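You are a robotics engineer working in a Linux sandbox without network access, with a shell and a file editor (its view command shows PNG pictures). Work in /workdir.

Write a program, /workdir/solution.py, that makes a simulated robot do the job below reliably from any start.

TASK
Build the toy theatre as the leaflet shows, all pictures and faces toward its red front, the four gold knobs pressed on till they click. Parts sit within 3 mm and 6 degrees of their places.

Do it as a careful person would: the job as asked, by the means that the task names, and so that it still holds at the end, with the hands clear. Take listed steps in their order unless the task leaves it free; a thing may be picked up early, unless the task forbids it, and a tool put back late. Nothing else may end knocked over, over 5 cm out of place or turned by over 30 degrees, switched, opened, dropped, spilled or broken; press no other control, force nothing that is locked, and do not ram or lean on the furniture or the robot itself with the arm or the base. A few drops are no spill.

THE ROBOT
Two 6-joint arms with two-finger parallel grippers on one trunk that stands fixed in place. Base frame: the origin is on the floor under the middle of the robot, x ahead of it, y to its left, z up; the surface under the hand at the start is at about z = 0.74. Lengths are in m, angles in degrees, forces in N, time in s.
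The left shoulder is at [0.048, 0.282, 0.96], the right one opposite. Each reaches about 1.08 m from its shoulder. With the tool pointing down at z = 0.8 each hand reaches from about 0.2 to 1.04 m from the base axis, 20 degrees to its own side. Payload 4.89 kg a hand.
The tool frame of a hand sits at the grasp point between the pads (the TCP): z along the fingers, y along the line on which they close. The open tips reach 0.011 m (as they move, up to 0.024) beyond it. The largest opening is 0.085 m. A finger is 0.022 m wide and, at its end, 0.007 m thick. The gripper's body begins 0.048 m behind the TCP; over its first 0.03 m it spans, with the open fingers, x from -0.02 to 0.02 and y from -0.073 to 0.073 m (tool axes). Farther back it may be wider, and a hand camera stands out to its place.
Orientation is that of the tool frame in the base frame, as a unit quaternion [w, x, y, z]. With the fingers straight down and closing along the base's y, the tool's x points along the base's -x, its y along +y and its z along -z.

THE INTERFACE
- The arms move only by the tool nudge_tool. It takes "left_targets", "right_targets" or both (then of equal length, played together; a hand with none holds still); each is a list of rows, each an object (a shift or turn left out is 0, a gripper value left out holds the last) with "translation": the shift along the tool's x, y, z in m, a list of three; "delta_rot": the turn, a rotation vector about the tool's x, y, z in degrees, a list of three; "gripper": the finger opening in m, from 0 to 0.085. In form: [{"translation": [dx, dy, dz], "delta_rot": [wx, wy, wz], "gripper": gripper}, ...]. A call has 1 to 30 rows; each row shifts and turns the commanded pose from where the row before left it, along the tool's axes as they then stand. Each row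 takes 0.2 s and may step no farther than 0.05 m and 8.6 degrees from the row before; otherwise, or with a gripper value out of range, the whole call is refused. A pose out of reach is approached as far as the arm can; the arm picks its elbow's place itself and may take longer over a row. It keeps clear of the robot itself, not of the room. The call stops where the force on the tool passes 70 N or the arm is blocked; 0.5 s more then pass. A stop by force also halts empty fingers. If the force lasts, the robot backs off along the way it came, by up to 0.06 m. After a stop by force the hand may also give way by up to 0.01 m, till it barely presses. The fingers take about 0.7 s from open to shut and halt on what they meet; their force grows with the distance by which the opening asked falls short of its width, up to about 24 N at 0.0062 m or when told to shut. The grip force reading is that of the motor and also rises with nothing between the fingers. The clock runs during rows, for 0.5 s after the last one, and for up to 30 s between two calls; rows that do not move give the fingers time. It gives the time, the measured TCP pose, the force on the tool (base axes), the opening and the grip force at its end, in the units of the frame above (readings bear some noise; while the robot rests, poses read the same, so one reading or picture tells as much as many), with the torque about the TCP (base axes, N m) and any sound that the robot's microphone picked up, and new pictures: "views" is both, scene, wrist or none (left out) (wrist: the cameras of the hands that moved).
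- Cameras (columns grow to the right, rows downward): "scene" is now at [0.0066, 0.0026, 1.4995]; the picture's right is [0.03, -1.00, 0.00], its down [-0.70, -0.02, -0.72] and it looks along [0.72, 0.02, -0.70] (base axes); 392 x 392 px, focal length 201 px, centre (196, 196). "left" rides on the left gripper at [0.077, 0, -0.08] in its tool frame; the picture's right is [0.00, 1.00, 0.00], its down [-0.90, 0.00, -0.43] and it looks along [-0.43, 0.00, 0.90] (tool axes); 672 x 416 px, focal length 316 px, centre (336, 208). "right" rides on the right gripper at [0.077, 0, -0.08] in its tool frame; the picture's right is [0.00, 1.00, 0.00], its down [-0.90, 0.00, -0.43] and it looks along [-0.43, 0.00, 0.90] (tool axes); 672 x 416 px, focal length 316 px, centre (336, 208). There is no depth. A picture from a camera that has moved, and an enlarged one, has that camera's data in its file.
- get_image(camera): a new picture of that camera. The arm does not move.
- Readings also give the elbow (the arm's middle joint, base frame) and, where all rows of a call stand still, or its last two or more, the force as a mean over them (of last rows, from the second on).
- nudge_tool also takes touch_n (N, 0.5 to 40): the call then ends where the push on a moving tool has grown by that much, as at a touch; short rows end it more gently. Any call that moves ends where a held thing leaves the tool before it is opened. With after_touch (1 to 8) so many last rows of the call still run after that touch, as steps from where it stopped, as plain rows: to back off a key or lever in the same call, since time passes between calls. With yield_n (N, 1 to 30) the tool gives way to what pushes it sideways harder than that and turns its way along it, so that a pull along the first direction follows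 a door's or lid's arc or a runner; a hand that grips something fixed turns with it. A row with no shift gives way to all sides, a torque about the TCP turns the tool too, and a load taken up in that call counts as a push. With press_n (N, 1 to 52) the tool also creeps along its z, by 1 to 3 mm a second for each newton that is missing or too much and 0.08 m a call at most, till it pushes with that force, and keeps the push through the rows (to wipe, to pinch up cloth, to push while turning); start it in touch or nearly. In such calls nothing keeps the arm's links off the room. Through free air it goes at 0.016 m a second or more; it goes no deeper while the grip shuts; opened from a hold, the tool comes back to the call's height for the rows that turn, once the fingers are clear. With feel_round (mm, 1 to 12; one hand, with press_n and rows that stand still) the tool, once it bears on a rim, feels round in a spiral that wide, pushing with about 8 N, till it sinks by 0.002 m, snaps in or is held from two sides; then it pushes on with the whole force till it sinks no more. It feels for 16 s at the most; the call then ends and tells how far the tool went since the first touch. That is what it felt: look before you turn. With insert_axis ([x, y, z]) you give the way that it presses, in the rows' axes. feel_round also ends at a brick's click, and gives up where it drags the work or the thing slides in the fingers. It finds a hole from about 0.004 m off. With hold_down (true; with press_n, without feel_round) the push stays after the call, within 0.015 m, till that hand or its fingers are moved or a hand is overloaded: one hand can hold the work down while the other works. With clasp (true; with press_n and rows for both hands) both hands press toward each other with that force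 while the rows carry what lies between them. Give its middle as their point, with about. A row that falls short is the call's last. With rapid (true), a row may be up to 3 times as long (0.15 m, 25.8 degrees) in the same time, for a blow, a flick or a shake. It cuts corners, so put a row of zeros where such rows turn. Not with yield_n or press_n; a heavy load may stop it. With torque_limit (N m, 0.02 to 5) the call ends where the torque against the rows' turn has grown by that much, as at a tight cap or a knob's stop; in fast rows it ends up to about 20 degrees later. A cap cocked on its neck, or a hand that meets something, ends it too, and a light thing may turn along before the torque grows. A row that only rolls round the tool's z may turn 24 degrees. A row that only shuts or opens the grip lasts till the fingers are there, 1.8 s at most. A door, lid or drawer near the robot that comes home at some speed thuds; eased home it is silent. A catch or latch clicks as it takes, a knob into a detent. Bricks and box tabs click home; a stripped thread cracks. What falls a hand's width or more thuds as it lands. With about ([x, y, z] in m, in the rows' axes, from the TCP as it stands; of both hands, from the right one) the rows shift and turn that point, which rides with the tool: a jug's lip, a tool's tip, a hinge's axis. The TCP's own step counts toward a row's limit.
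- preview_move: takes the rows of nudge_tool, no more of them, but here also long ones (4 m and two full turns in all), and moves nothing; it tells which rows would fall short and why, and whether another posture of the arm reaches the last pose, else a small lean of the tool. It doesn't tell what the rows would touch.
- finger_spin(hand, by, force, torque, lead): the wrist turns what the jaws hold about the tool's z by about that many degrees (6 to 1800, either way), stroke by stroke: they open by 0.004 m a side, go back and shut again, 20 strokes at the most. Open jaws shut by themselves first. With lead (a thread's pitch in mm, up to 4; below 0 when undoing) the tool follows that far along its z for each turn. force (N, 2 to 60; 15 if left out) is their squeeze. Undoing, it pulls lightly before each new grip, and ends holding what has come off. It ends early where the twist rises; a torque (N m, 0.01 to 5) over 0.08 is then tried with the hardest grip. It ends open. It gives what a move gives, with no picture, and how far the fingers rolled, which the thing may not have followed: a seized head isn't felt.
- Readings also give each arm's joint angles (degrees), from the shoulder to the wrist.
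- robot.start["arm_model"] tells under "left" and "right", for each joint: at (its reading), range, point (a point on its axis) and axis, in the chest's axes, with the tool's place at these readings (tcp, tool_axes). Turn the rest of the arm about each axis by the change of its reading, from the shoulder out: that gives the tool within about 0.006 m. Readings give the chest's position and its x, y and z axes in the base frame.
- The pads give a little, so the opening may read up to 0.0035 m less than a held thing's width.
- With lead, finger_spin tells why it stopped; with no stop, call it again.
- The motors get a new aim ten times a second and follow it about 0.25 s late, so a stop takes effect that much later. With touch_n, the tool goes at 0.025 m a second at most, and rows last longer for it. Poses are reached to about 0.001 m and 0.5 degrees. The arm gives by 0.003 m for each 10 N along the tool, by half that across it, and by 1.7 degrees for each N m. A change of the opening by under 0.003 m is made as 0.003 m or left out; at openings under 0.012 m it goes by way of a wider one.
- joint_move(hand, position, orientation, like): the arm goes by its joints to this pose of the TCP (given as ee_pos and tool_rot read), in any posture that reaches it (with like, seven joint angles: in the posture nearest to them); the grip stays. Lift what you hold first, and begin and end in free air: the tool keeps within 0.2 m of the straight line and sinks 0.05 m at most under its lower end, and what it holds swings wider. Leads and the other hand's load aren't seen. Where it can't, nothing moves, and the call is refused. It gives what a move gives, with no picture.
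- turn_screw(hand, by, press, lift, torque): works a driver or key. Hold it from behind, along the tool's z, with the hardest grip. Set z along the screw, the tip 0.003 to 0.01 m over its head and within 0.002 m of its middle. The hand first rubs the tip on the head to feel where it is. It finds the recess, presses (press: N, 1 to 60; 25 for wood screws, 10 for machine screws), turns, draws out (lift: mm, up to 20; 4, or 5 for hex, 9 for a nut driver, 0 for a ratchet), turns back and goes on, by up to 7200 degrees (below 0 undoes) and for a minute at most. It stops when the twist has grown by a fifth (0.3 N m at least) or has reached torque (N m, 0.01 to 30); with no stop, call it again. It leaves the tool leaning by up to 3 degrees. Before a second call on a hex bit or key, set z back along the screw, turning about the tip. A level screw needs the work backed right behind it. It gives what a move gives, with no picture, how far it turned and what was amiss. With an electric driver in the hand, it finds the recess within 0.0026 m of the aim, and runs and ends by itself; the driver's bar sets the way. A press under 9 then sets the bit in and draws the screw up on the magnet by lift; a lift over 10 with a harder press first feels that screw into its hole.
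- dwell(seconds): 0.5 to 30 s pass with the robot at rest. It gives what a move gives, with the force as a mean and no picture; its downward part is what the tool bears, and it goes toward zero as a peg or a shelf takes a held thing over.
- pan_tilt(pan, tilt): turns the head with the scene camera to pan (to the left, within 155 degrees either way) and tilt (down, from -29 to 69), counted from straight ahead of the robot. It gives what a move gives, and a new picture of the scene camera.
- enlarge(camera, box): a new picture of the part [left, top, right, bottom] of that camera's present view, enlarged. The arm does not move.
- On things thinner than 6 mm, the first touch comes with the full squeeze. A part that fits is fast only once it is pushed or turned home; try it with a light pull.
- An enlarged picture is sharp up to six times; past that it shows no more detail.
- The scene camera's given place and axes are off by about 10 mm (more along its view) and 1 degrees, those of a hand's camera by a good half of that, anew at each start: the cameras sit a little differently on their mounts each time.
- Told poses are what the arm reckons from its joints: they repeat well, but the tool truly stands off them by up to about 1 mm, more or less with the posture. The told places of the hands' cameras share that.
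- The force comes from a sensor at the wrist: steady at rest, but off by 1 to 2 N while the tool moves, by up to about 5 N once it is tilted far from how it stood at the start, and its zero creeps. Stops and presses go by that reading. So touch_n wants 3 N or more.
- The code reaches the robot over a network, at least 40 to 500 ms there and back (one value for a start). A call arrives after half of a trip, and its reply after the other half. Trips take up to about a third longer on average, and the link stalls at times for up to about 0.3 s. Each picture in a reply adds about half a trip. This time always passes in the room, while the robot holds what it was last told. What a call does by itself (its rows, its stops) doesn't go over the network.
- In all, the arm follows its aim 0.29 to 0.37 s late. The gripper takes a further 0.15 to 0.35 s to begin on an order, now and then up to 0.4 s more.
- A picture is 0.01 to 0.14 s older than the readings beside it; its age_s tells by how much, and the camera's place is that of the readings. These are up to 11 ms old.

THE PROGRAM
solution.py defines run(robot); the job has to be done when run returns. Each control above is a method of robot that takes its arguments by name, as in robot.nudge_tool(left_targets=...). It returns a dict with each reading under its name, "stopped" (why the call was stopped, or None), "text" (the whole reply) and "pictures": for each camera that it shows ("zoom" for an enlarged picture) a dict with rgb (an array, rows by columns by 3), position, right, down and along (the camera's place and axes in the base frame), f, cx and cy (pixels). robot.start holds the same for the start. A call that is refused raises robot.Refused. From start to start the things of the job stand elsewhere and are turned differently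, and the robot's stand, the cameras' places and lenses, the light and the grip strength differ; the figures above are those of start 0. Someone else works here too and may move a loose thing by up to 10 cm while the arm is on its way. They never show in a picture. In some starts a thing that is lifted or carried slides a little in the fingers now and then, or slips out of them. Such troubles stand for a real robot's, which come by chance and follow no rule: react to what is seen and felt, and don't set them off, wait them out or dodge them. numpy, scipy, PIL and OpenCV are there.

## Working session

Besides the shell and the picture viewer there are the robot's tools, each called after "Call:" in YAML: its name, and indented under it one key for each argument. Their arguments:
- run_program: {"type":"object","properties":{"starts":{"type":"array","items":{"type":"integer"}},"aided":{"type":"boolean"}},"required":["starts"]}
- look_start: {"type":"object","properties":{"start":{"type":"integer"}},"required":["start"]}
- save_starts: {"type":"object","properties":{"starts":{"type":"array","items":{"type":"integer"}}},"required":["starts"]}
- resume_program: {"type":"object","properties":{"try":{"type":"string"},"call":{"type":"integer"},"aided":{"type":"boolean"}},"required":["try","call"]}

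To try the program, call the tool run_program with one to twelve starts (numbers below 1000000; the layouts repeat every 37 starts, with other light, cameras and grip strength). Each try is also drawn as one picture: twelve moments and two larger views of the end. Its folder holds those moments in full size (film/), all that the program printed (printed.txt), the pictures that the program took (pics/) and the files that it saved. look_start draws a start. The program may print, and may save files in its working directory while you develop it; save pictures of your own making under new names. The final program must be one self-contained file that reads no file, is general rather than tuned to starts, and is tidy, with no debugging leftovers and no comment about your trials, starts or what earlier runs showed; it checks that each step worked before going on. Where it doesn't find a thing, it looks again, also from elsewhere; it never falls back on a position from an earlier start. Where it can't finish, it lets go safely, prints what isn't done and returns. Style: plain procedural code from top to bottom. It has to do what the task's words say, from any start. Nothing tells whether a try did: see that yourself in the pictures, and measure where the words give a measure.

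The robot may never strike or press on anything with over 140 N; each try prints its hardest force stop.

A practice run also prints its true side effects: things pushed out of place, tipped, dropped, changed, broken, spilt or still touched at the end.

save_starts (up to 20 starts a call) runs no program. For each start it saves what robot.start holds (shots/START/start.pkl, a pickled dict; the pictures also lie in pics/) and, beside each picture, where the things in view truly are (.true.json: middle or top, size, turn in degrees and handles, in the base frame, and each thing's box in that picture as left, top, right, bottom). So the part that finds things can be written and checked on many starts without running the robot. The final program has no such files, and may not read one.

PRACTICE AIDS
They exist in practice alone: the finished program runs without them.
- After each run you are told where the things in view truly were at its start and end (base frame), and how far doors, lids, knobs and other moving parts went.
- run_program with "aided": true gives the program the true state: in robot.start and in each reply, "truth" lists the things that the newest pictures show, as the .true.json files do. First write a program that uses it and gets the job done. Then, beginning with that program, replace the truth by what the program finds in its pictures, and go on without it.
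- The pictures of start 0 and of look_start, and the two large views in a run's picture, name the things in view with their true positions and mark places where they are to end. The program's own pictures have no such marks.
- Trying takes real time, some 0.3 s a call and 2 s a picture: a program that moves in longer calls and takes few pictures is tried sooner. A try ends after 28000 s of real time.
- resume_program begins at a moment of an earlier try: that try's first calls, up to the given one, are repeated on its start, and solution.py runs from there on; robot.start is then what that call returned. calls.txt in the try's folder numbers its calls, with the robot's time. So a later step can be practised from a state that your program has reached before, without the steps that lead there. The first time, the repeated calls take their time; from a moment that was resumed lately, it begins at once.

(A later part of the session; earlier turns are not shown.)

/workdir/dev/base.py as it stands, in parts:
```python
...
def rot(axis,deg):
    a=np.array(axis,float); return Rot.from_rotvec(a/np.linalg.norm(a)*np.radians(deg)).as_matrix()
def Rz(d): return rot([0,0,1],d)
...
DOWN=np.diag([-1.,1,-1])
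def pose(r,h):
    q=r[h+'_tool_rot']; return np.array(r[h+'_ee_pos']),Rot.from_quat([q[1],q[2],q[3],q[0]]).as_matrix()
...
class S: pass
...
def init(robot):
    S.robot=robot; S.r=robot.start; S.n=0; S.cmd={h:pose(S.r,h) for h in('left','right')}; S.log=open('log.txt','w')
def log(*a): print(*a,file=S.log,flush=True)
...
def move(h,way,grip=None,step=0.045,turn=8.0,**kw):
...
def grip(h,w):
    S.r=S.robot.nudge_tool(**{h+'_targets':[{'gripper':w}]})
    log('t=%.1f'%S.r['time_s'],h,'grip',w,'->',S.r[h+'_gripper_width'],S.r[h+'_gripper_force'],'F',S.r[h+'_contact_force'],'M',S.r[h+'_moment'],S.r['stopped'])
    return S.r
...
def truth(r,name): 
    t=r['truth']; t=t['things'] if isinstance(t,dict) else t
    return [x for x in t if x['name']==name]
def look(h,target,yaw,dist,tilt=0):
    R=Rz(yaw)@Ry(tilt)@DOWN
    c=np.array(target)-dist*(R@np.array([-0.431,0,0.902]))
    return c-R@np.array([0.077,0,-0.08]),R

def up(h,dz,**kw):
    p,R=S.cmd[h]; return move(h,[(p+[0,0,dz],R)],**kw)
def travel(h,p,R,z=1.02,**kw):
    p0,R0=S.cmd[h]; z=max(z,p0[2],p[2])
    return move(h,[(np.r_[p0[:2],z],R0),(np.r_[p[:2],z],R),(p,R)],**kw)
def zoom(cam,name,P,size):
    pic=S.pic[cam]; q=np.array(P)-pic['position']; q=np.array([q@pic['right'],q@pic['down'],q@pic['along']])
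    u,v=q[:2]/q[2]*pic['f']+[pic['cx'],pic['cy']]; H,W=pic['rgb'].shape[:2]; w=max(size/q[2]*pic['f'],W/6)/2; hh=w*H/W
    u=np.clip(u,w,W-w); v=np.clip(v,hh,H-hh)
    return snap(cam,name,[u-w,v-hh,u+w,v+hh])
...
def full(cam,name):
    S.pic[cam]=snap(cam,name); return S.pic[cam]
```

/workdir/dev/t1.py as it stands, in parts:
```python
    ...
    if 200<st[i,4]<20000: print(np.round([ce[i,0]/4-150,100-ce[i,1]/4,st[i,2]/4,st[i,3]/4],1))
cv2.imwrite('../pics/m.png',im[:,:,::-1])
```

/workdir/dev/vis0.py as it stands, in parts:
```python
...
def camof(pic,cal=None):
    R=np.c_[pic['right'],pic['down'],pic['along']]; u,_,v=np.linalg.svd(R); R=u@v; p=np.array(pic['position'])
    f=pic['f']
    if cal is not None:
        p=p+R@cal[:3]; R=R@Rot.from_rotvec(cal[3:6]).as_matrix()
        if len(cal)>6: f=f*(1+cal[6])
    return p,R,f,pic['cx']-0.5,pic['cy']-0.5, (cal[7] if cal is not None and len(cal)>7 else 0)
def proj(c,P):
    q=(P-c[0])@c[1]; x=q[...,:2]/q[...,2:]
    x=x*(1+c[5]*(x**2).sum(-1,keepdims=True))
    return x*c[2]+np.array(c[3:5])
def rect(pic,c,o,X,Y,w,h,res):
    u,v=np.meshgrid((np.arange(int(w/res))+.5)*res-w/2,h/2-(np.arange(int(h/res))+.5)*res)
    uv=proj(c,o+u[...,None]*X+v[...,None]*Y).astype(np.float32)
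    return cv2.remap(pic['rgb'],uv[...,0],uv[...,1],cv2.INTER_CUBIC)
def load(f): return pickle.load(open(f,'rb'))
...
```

View /workdir/pics/m.png

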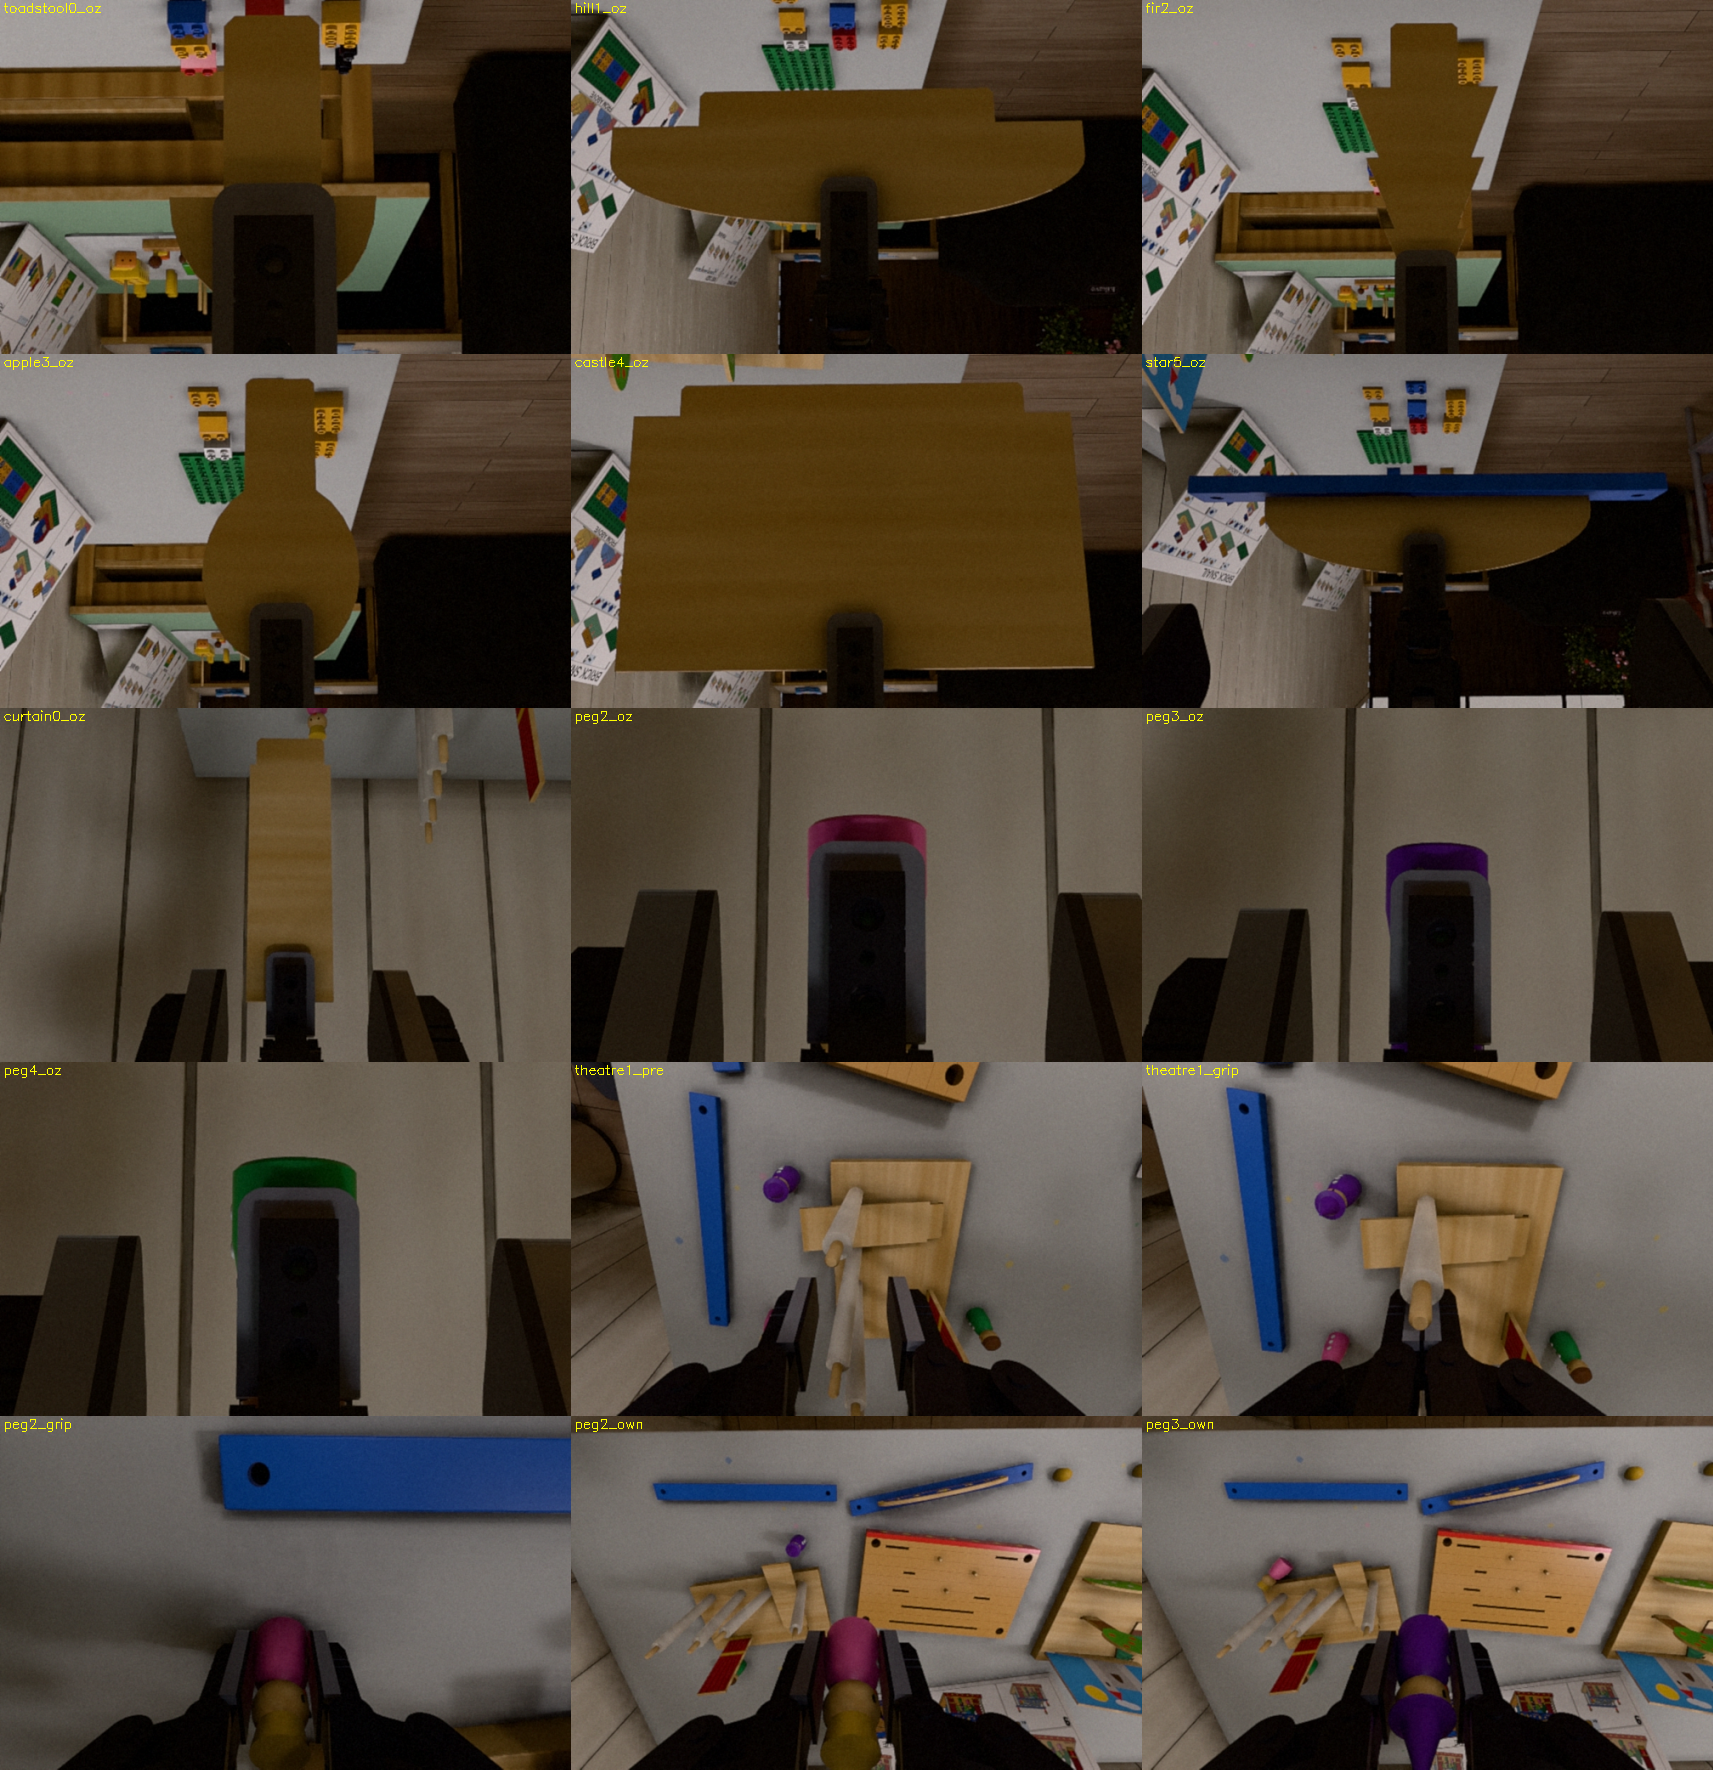

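```bash
cd /workdir/runs/005_start0; grep " at " log.txt | sed -e 's/ F .*//' | awk 'NR%4==0' | cut -c1-130 | head -36
cd /workdir/dev; cat >> vis0.py <<'EOF'
def edges(img,c,P,T,reach,sign=0):
    """P points, T outward direction; returns measured image points, normals, strength"""
    a=proj(c,P[:,0]); t=proj(c,P[:,0]+P[:,1]*1e-4)-a; o=proj(c,P[:,0]+T*1e-4)-a
    t/=np.linalg.norm(t,axis=1)[:,None]; n=np.c_[-t[:,1],t[:,0]]; n*=np.sign((n*o).sum(1))[:,None]
    s=np.arange(-reach-3,reach+3.01,0.5)
    g=a[:,None,None]+s[None,:,None,None]*n[:,None,None]+np.array([-2,-1,0,1,2])[None,None,:,None]*t[:,None,None]
    v=cv2.remap(img,g[...,0].reshape(len(a),-1).astype(np.float32),g[...,1].reshape(len(a),-1).astype(np.float32),cv2.INTER_LINEAR).reshape(len(a),len(s),5,-1).mean(2)
    from scipy.ndimage import gaussian_filter1d
    d=gaussian_filter1d(v,1.6,axis=1,order=1)*2
    d=(d.sum(2)*sign if sign else np.linalg.norm(d,axis=2))[:,5:-5]; s=s[5:-5]
    k=d[:,1:-1].argmax(1)+1; i=np.arange(len(a)); l,m,r=d[i,k-1],d[i,k],d[i,k+1]
    off=s[k]+0.25*(l-r)/np.minimum(l-2*m+r,-1e-6)
    H,W=img.shape[:2]; ok=(m>=l)&(m>=r)&(a[:,0]>reach+3)&(a[:,0]<W-reach-4)&(a[:,1]>reach+3)&(a[:,1]<H-reach-4)
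    return a+off[:,None]*n,n,m*ok
EOF
cat > t3.py <<'EOF'
from vis0 import *
import sys
slots=np.array([[0,62,151,5],[0,32,121,5],[-66,5,27,5],[66,5,27,5],[58,-26,19,5],[-83,-64,35,5],[83,-64,35,5]],float)
holes=np.array([[-115,63,15],[115,63,15],[-115,-67,15],[115,-67,15]],float)
def model(sl,ho):
    P=[];N=[]
    for k,(x,y,l,w) in enumerate(sl):
        for s in(-1,1):
            for t in np.linspace(-.38,.38,7): P.append([[x+t*l,y+s*w/2,0],[1,0,0]]);N.append([0,s,0])
            for t in (-.05,.05): P.append([[x+s*l/2,y+t*w,0],[0,1,0]]);N.append([s,0,0])
    for k,(x,y,d) in enumerate(ho):
        for a in np.arange(16)*np.pi/8: P.append([[x+d/2*np.cos(a),y+d/2*np.sin(a),0],[-np.sin(a),np.cos(a),0]]);N.append([np.cos(a),np.sin(a),0])
    P=np.array(P,float); P[:,0]/=1000
    return P,np.array(N,float)
def blobs(pic,c,o,R):
    im=rect(pic,c,o,R[:,0],R[:,1],0.34,0.24,0.0005); g=im[...,0].astype(np.float32)
    bg=cv2.medianBlur(im[...,0],41).astype(np.float32)
    n,l,st,ce=cv2.connectedComponentsWithStats((g<0.6*bg).astype(np.uint8))
    return np.array([[ce[i,0]/2-170,120-ce[i,1]/2,st[i,2]/2,st[i,3]/2] for i in range(1,n) if st[i,4]>120])
out={}
for h in('left','right'):
    pics=[load(f'../runs/005_start0/{h}_st{z}{i}.pkl') for z in('','z') for i in range(7)]
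    o=np.array([0.707,0.018,0.766]);R=Rz(-96); obs=[]
    feats=[(x,y,l,w) for x,y,l,w in slots]+[(x,y,d,d) for x,y,d in holes]
    for j,pic in enumerate(pics[:7]):
        c=camof(pic); b=blobs(pic,c,o,R)
        for k,f in enumerate(feats):
            d=np.hypot(b[:,0]-f[0],b[:,1]-f[1]); i=d.argmin()
            if d[i]<20 and abs(b[i,2]-f[2])<0.1*f[2]+3 and abs(b[i,3]-f[3])<3.5: obs.append((j,k,proj(c,o+R@np.r_[b[i,:2]/1000,0])))
    def res(x):
        cs=[camof(p,x[:6]) for p in pics]; Rr=Rz(x[9])
        return np.ravel([proj(cs[j],x[6:9]+Rr@np.r_[np.array(feats[k][:2])/1000,0])-uv for j,k,uv in obs])
    x=least_squares(res,np.r_[np.zeros(6),o,-96],loss='cauchy',f_scale=2,x_scale='jac').x
    g=np.r_[slots.ravel(),holes.ravel()]; dv=np.zeros(42)
    for it in range(3):
        P,N=model(g[:28].reshape(7,4),g[28:].reshape(4,3)); Rr=Rz(x[9]); M=[]
        for j,pic in enumerate(pics):
            c=camof(pic,x[:6]+dv[j%7*6:j%7*6+6]); Q=P@Rr.T; Q[:,0]+=x[6:9]
            uv,n,m=edges(pic['rgb'][...,0].astype(np.float32),c,Q,N@Rr.T,2.5*pic['f']/316,1); M.append((uv,n,m>8))
        def res2(y):
            x,g,dv=y[:10],y[10:50],y[50:]; P,N=model(g[:28].reshape(7,4),g[28:].reshape(4,3)); Q=P[:,0]@Rz(x[9]).T+x[6:9]; r=[]
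            for j,pic in enumerate(pics):
                uv,n,ok=M[j]; r.append(((proj(camof(pic,x[:6]+dv[j%7*6:j%7*6+6]),Q)-uv)*n).sum(1)[ok]*(1 if j>=7 else 0.3))
            return np.r_[np.concatenate(r),dv*np.tile([1e3,1e3,1e3,1e3,1e3,1e3],7)*0.5,g[0]*10,(g[1]-62)*10,(g[29]-g[32]+g[35]-g[38])*10]
        s=least_squares(res2,np.r_[x,g,dv],loss='cauchy',f_scale=0.3,x_scale='jac',max_nfev=25); x,g,dv=s.x[:10],s.x[10:50],s.x[50:]
    print(h,x[:3]*1e3,np.degrees(x[3:6]),x[6:],np.median(abs(s.fun))); print(g[:28].reshape(7,4).round(2).T); print(g[28:].reshape(4,3).round(2).T); print((dv.reshape(7,6)*1e3).round(2).T)
    out[h]=x
pickle.dump(out,open('cal0.pkl','wb'))
EOF
python3 t3.py
```

```text
t=12.4 left at [0.6893 0.0181 0.8845] err [0.12 0.1  0.06] [-0.2292  0.      0.1146]
t=22.9 left at [0.6537 0.3298 1.0278] err [ 0.48 -0.2  -0.96] [-0.1146 -0.3438  0.1146]
t=34.8 left at [0.7006 0.3298 1.0393] err [ 0.4338 -0.2    -0.5373] [ 0.1042 -0.3585 -0.1242]
t=46.9 left at [0.5877 0.2401 1.0643] err [ 0.  -0.5 -1.3] [-0.1146 -0.2292  0.    ]
t=59.9 right at [0.6888 0.018  0.8847] err [-0.38  0.    0.26] [0.     0.     0.2292]
t=70.4 right at [ 0.6629 -0.2801  1.0288] err [-0.32 -0.1   0.04] [-0.2292 -0.2292  0.2292]
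t=82.5 right at [ 0.7098 -0.2796  1.0395] err [-0.3662  0.4    -0.3373] [-0.1042 -0.2442  0.1242]
t=94.7 right at [ 0.5119 -0.3414  1.0696] err [-0.4 -0.8 -0.7] [ 0.2292 -0.3438  0.3438]
t=106.6 left at [0.6386 0.3385 0.8039] err [ 0.6 -0.5 -1.1] [-0.0851 -0.0766 -0.0767]
t=121.0 left at [0.6386 0.3382 0.8439] err [ 0.6 -0.8 -1.1] [-0.1788 -0.3152 -0.1619]
t=130.1 left at [0.7026 0.3314 0.8027] err [ 0.6 -0.6 -1.3] [-0.0937 -0.2386 -0.    ]
t=144.7 left at [0.7034 0.3315 0.8427] err [ 1.4 -0.5 -1.3] [-0.1619  0.0085  0.1619]
t=153.8 left at [0.7749 0.375  0.8614] err [-0.1  0.   0.4] [-0.1021 -0.4004 -0.    ]
t=167.7 left at [0.7749 0.3741 0.9011] err [-0.1 -0.9  0.1] [-0.1703 -0.1534 -0.3237]
t=176.4 left at [0.7635 0.2755 0.8583] err [-0.5  0.5  0.3] [ 0.0682 -0.247  -0.    ]
t=190.6 left at [0.7636 0.275  0.8983] err [-0.4  0.   0.3] [ 0.1618 -0.0085  0.0851]
t=198.6 left at [0.8435 0.3169 0.874 ] err [-0.5 -0.1  0. ] [ 0.0682 -0.247  -0.3237]
t=212.8 left at [0.8437 0.3164 0.9143] err [-0.3 -0.6  0.3] [ 0.1534 -0.1703 -0.    ]
t=222.9 left at [0.5608 0.0012 0.7966] err [-1.2  1.2  0.6] [-0.1924  0.3071 -0.2883]
t=237.4 left at [0.5604 0.001  0.8372] err [-1.6  1.   1.2] [-0.3226 -0.0311 -0.2883]
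t=250.3 right at [ 0.5989 -0.3505  1.08  ] err [-1.1 -0.5  0. ] [0.1146 0.     0.2292]
t=261.8 right at [ 0.7848 -0.2208  0.8818] err [-1.2  0.2 -0.2] [-0.0127  0.1616  0.3321]
t=275.4 right at [ 0.7851 -0.2213  0.9218] err [-0.9 -0.3 -0.2] [ 0.1742 -0.1488  0.0832]
t=283.7 right at [ 0.6996 -0.2094  0.8899] err [-0.4 -0.4 -0.1] [-0.1743  0.1488 -0.0783]
t=296.2 right at [ 0.6995 -0.2093  0.9296] err [-0.5 -0.3 -0.4] [-0.1744  0.1489  0.0088]
t=307.0 right at [ 0.6276 -0.3805  0.7714] err [-0.4 -0.5 -0.6] [0.     0.     0.1146]
t=320.8 right at [ 0.6236 -0.3436  1.0798] err [ -4.4  36.4 267.8] [  0.1148   0.     -12.7436]
t=342.2 right at [ 0.6344 -0.2068  0.7723] err [ 0.4 -0.8  0.3] [ 0.1146 -0.1146  0.    ]
t=356.4 right at [ 0.6344 -0.2068  0.8122] err [ 0.4 -0.8  0.2] [ 0.     -0.1146  0.    ]
t=366.9 right at [ 0.8703 -0.3424  0.772 ] err [ 0.3 -0.4  0. ] [0. 0. 0.]
t=382.0 right at [ 0.8696 -0.3426  0.8113] err [-0.4 -0.6 -0.7] [ 0.3438 -0.2292  0.    ]
t=394.0 left at [0.5991 0.352  1.0813] err [-0.9  2.   1.3] [-0.1146 -0.2292  0.1146]
left [ -4.1187   4.8691 -13.9033] [-0.442   0.4852 -0.5257] [  0.7109   0.0187   0.7667 -96.1547] 0.06881649292488295
[[ -0.    -0.   -65.99  65.99  58.   -82.98  82.99]
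 [ 62.    32.     5.     5.   -26.   -63.99 -64.  ]
 [150.45 120.46  26.48  26.51  18.45  34.47  34.46]
 [  4.2    4.21   4.18   4.19   4.16   4.17   4.21]]
[[-114.99  115.02 -114.98  114.99]
 [  63.01   63.01  -66.99  -66.99]
 [  13.72   13.78   13.7    13.8 ]]
[[-0.05  0.05 -0.04 -0.01 -0.13 -0.01  0.21]
 [-0.08 -0.09  0.02  0.04  0.08  0.18 -0.15]
 [ 0.31 -0.02 -0.09  0.07 -0.15 -0.24  0.16]
 [ 0.    0.01  0.15 -0.07 -0.07  0.01 -0.03]
 [ 0.08  0.5   0.17  0.07 -0.49 -0.13 -0.21]
 [-0.04  0.17 -0.19  0.27  0.03  0.02 -0.26]]
right [1.8989 1.414  9.609 ] [ 0.1761 -0.0157  0.5268] [  0.7105   0.0171   0.767  -96.2269] 0.07300632630637724
[[  0.     0.01 -66.01  66.02  58.03 -83.01  83.03]
 [ 62.    31.99   4.98   4.98 -26.04 -64.06 -64.06]
 [150.55 120.54  26.51  26.59  18.52  34.51  34.53]
 [  4.24   4.25   4.2    4.24   4.22   4.2    4.27]]
[[-115.11  115.03 -115.02  115.02]
 [  63.03   63.    -67.06  -67.02]
 [  13.66   13.89   13.77   13.91]]
[[ 0.03 -0.07  0.02  0.05 -0.16 -0.08  0.22]
 [-0.01 -0.03 -0.02  0.08  0.01  0.14 -0.16]
 [ 0.11  0.15 -0.12  0.07 -0.2  -0.09  0.08]
 [ 0.03  0.07 -0.05 -0.13 -0.11  0.01  0.19]
 [-0.03 -0.19 -0.27  0.    0.11  0.25  0.12]
 [ 0.15 -0.24  0.18  0.08 -0.23  0.11 -0.09]]
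```

```bash
cd /workdir/dev; cat > t4.py <<'EOF'
from vis0 import *
cal=load('cal0.pkl'); D='../runs/005_start0/'
def grid(im,res,w,h,step=10):
    im=im.copy()
    for x in range(-int(w*500)//step*step,int(w*500)+1,step):
        u=int(round((x/1000+w/2)/res)); cv2.line(im,(u,0),(u,6 if x%50 else 12),(255,255,0),1)
        if x%20==0: cv2.putText(im,str(x),(u-10,24),0,0.35,(255,255,0),1)
    for y in range(-int(h*500)//step*step,int(h*500)+1,step):
        v=int(round((h/2-y/1000)/res)); cv2.line(im,(0,v),(6,v),(255,255,0),1)
        if y%20==0: cv2.putText(im,str(y),(8,v+4),0,0.35,(255,255,0),1)
    return im
if __name__=='__main__':
  ims=[]
  for n,h,o,w,H in[('toadstool0','left','right',0.07,0.16),('fir2','left','right',0.08,0.16),('apple3','left','right',0.08,0.16),('curtain0','right','left',0.07,0.16),('hill1','left','right',0.21,0.16),('castle4','left','right',0.21,0.16),('star5','left','right',0.3,0.16)]:
    pic=load(D+n+'_oz.pkl'); p,R=pose(pic['read'],h); s=1 if h=='left' else -1
    im=rect(pic,camof(pic,cal[o][:6]),p+R@[0,-0.002*s,0.06],-R[:,0],-R[:,2],w,H,0.00025)
    ims.append(grid((255*(im/255.)**0.6).astype(np.uint8),0.00025,w,H))
  a=np.hstack(ims[:4]); b=np.hstack(ims[4:6]); W=max(a.shape[1],b.shape[1])
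  out=np.vstack([np.pad(x,((0,0),(0,W-x.shape[1]),(0,0))) for x in(a,b,ims[6][:330])])
  cv2.imwrite('../pics/m.png',out[:,:,::-1])
EOF
python3 t4.py
```

```text
(no output)
```

View /workdir/pics/m.png

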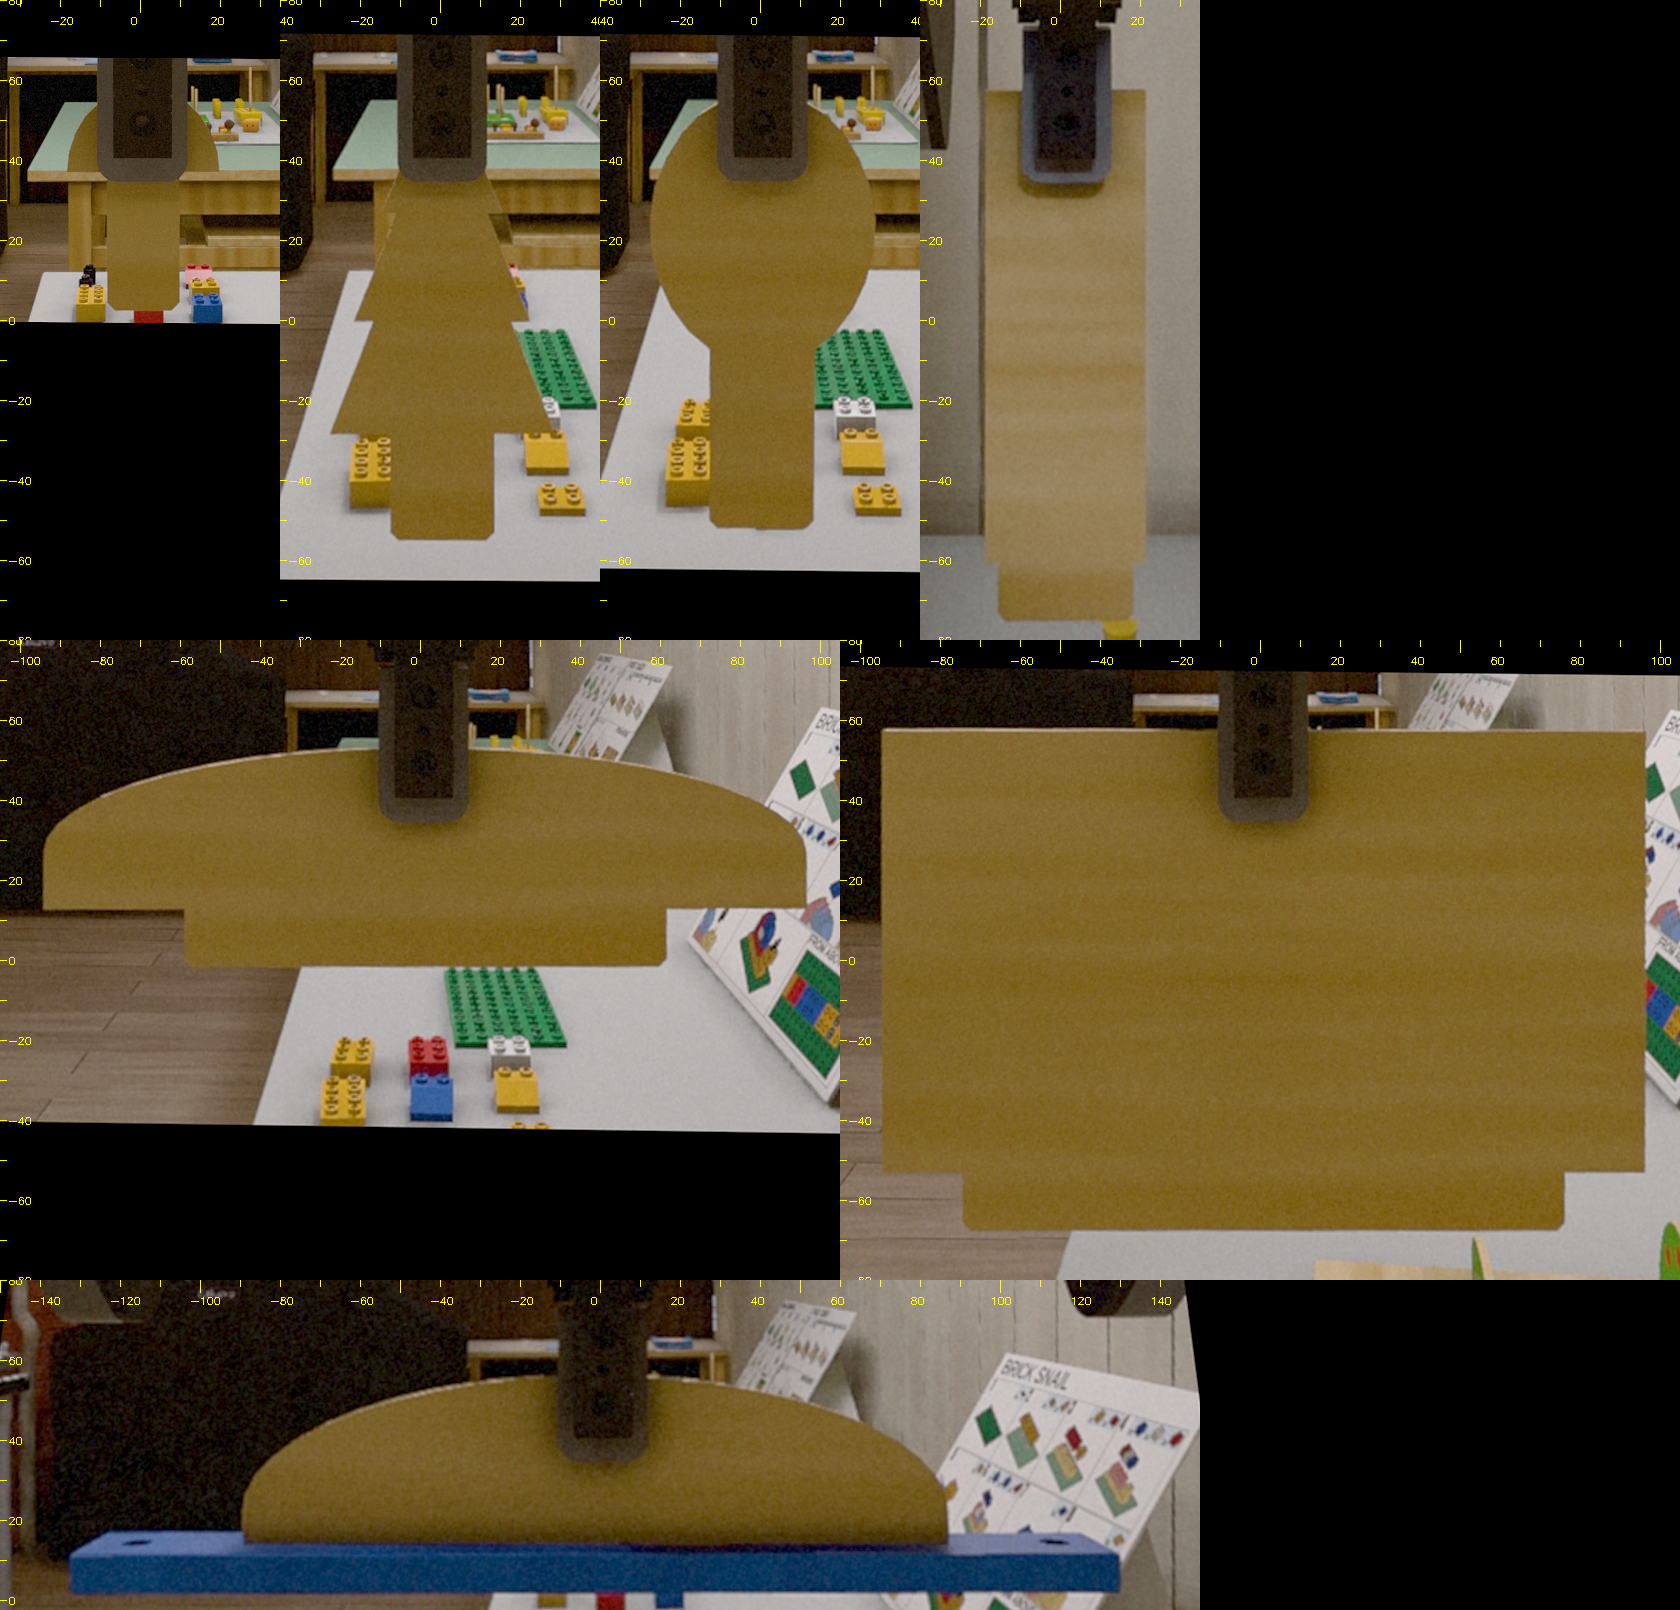

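```bash
cd /workdir/dev; cat > t5.py <<'EOF'
from t4 import *
ims=[]
for h,c,yaw,ks in(('left',[0.735,0.328,0.760],-96,(1,3)),('right',[0.745,-0.277,0.760],-81,(1,6))):
  for k in ks:
    pic=load(D+f'{h}_rkz{k}.pkl'); R=Rz(yaw)
    im=rect(pic,camof(pic,cal[h][:6]),np.array(c),R[:,0],R[:,1],0.26,0.32 if h=='left' else 0.2,0.0004); ims.append(grid(im,0.0004,0.26,0.32 if h=='left' else 0.2))
cv2.imwrite('../pics/m.png',np.vstack([np.hstack(ims[:2]),np.hstack(ims[2:])])[:,:,::-1])
EOF
python3 t5.py
```

```text
(no output)
```

View /workdir/pics/m.png

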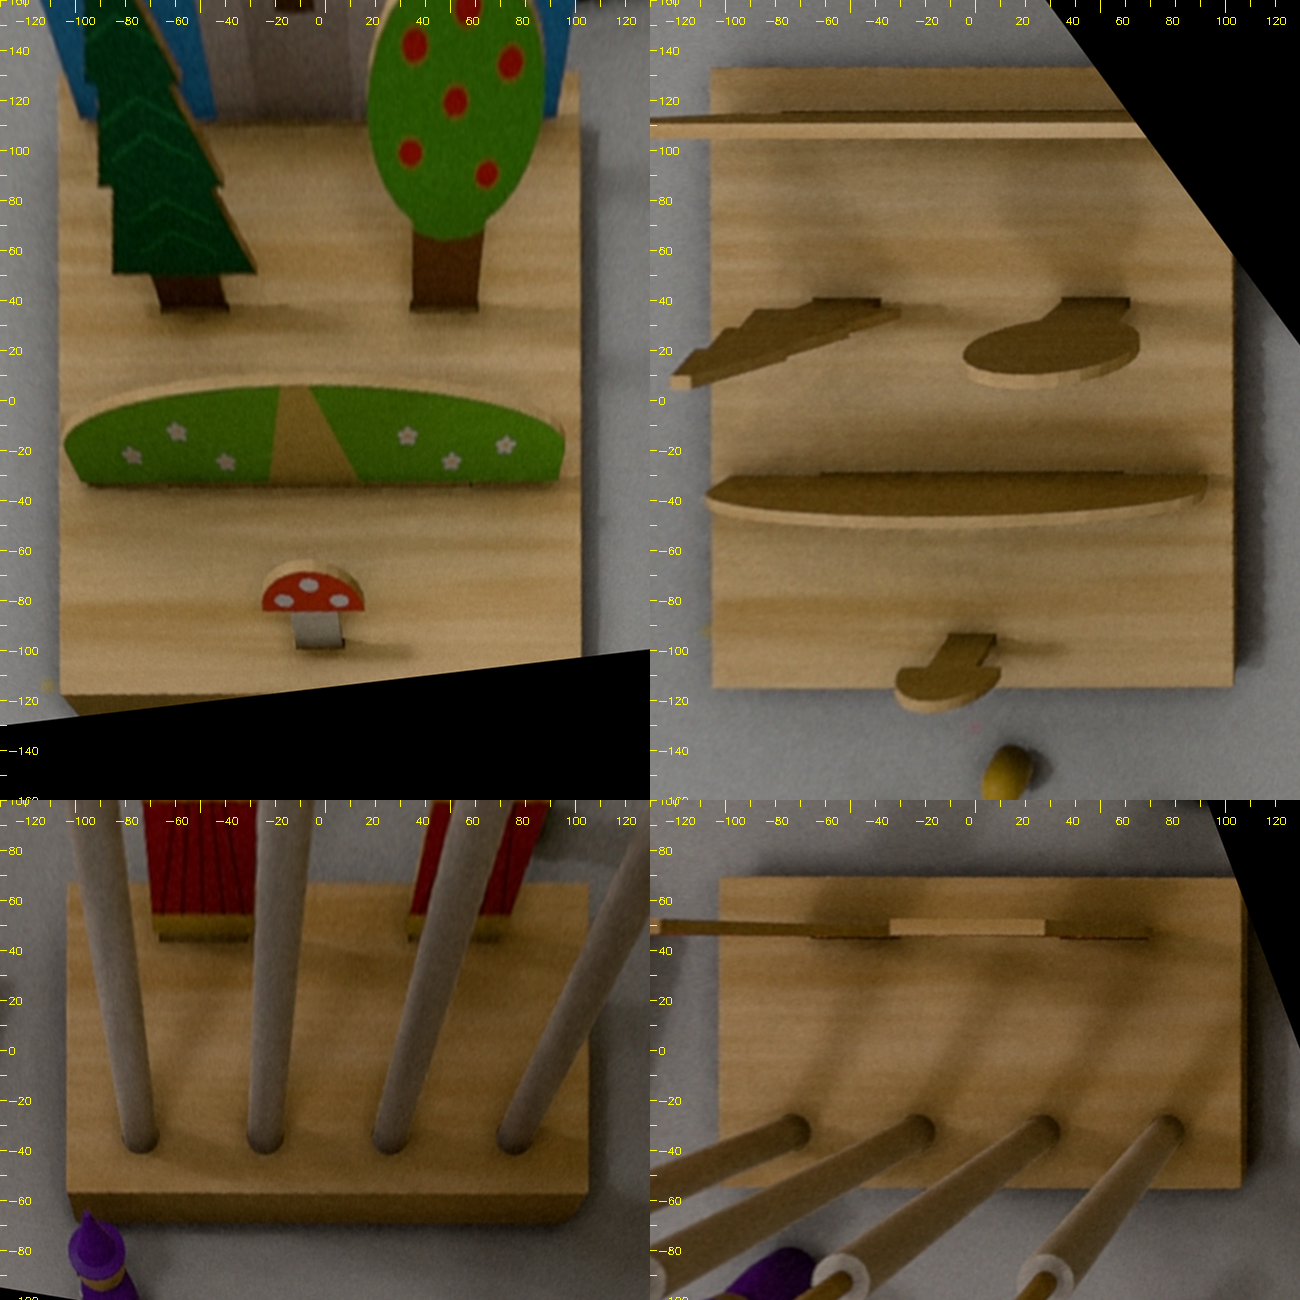

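```bash
cd /workdir/dev; cat > e3.py <<'EOF'
def run(robot):
    init(robot); T=robot.start
    st=np.array(truth(T,'theatre stage')[0]['centre']); st[2]=0.766
    h='left'
    travel(h,np.array([0.62,0.12,1.05]),DOWN)
    for ax in range(3):
        for k in [1]*6+[-1]*8:
            d=np.zeros(3); d[ax]=0.0002*k; p,R=S.cmd[h]; move(h,[(p+d,R)])
        S.r=robot.dwell(seconds=2); log('dwell',S.r[h+'_ee_pos'])
    for ax in range(3):
        for k in [1]*3+[-1]*5:
            p,R=S.cmd[h]; move(h,[(p,rot(np.eye(3)[ax],0.1*k)@R)])
    o='right'; P=np.array([0.62,0.12,1.05]); move(h,[(P,DOWN)])
    travel(o,*look(o,P+[0,0,0.08],90,0.42,-64)); full(o,'hand_side'); move(h,[(P,Rz(90)@DOWN)]); full(o,'hand_front85'); grip(h,0.03); full(o,'hand_front30'); grip(h,0.004); full(o,'hand_front4'); grip(h,0.085)
    travel(h,np.array([0.55,0.35,1.05]),DOWN)
    h='right'
    for k,t in enumerate(truth(T,'peg doll')[:2]):
        c=np.array(t['centre'])
        for j,(yaw,tilt) in enumerate([(0,-40),(-70,-25),(-70,0)] if k==0 else [(0,-40),(-70,-25),(-70,0)]):
            travel(h,*look(h,c,yaw,0.24 if j==0 else 0.32,tilt)); full(h,f'doll{k}_{j}'); zoom(h,f'doll{k}_z{j}',c,0.13)
    c=np.array(truth(T,'peg doll')[2]['centre'])
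    travel(h,*look(h,c,10,0.38,0)); full(h,'doll2_0'); zoom(h,'doll2_z0',c,0.13)
    c=np.array(truth(T,'theatre post')[1]['centre'])
    travel(h,*look(h,c,0,0.3,-50)); full(h,'post0'); zoom(h,'post_z0',c,0.32); zoom(h,'post_z1',c+[0,0,0.07],0.1)
    travel(h,np.array([0.55,-0.35,1.05]),DOWN)
    h='left'
    for j,(yaw,tilt) in enumerate([(0,-35),(-90,-10),(60,0),(0,20)]):
        c=st+[-0.025,0,0]; travel(h,*look(h,c,yaw,0.24,tilt)); full(h,f'pegs{j}'); zoom(h,f'pegs_z{j}',c,0.13)
    for j,(yaw,tilt) in enumerate([(0,-40),(0,0),(90,0)]):
        c=np.array([0.555,0.3,0.75]); travel(h,*look(h,c,yaw,0.24,tilt)); full(h,f'knobs{j}'); zoom(h,f'knobs_z{j}',c,0.2)
    travel(h,st+[0.045,0.09,0.04],DOWN,grip=0); 
    move(h,[(st+[0.045,0.09,0.015],DOWN)],step=0.005,touch_n=5)
    up(h,0.03); travel(h,st+[-0.02,0.165,0.04],DOWN,z=0.85); move(h,[(st+[-0.02,0.165,0.005],DOWN)],step=0.01,touch_n=5)
    for k in range(6):
        p,R=S.cmd[h]; move(h,[(p+[0,-0.008,0],R)],step=0.002)
    up(h,0.05); travel(h,st+[-0.11,-0.02,0.04],DOWN,z=0.85); up(h,-0.035,step=0.01,touch_n=5)
    for k in range(9):
        p,R=S.cmd[h]; move(h,[(p+[0.01,0,0],R)],step=0.002)
    up(h,0.2); full('scene','end')
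EOF
cat base.py e3.py > ../solution.py
```

```text
(no output)
```

Call:
run_program:
  starts: [0]
  aided: true

```text
start 0: the program ran to its end; ended at 190 s after 153 calls; force stops 0; side effects: none; picture: runs/006_start0/film.png
truly, at the start (base frame, m): theatre stage middle [0.707, 0.018, 0.758], turned -96.0 degrees; toadstool flat middle [0.638, 0.339, 0.774], turned -96.0 degrees; hill flat middle [0.702, 0.332, 0.773], turned -96.0 degrees; fir tree flat middle [0.775, 0.375, 0.801], turned -96.0 degrees; apple tree flat middle [0.764, 0.275, 0.8], turned -96.0 degrees; castle backdrop middle [0.844, 0.317, 0.808], turned -96.0 degrees; curtain flat middle [0.786, -0.221, 0.812], turned -81.0 degrees; curtain flat middle [0.801, -0.32, 0.812], turned -81.0 degrees; peg doll middle [0.628, -0.38, 0.767], turned -161.0 degrees; peg doll middle [0.634, -0.206, 0.772], turned -160.0 degrees; peg doll middle [0.87, -0.342, 0.766], turned -72.0 degrees; theatre post middle [0.7, -0.209, 0.827], turned -81.0 degrees; theatre post middle [0.707, -0.258, 0.827], turned -81.0 degrees; theatre post middle [0.715, -0.308, 0.827], turned -81.0 degrees; theatre post middle [0.723, -0.357, 0.827], turned -81.0 degrees; star gable middle [0.562, 0.0, 0.766], turned -79.0 degrees
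truly, at the end (base frame, m): theatre stage middle [0.78, -0.013, 0.758], turned -94.0 degrees; toadstool flat middle [0.638, 0.339, 0.774], turned -96.0 degrees; hill flat middle [0.702, 0.332, 0.773], turned -96.0 degrees; fir tree flat middle [0.775, 0.375, 0.801], turned -96.0 degrees; apple tree flat middle [0.764, 0.275, 0.8], turned -96.0 degrees; castle backdrop middle [0.844, 0.317, 0.808], turned -96.0 degrees; curtain flat middle [0.786, -0.221, 0.812], turned -81.0 degrees; curtain flat middle [0.801, -0.32, 0.812], turned -81.0 degrees; peg doll middle [0.628, -0.38, 0.767], turned -161.0 degrees; peg doll middle [0.634, -0.206, 0.772], turned -160.0 degrees; peg doll middle [0.87, -0.342, 0.766], turned -72.0 degrees; theatre post middle [0.7, -0.209, 0.827], turned -81.0 degrees; theatre post middle [0.707, -0.258, 0.827], turned -81.0 degrees; theatre post middle [0.715, -0.308, 0.827], turned -81.0 degrees; theatre post middle [0.723, -0.357, 0.827], turned -81.0 degrees; star gable middle [0.562, 0.0, 0.766], turned -79.0 degrees
```

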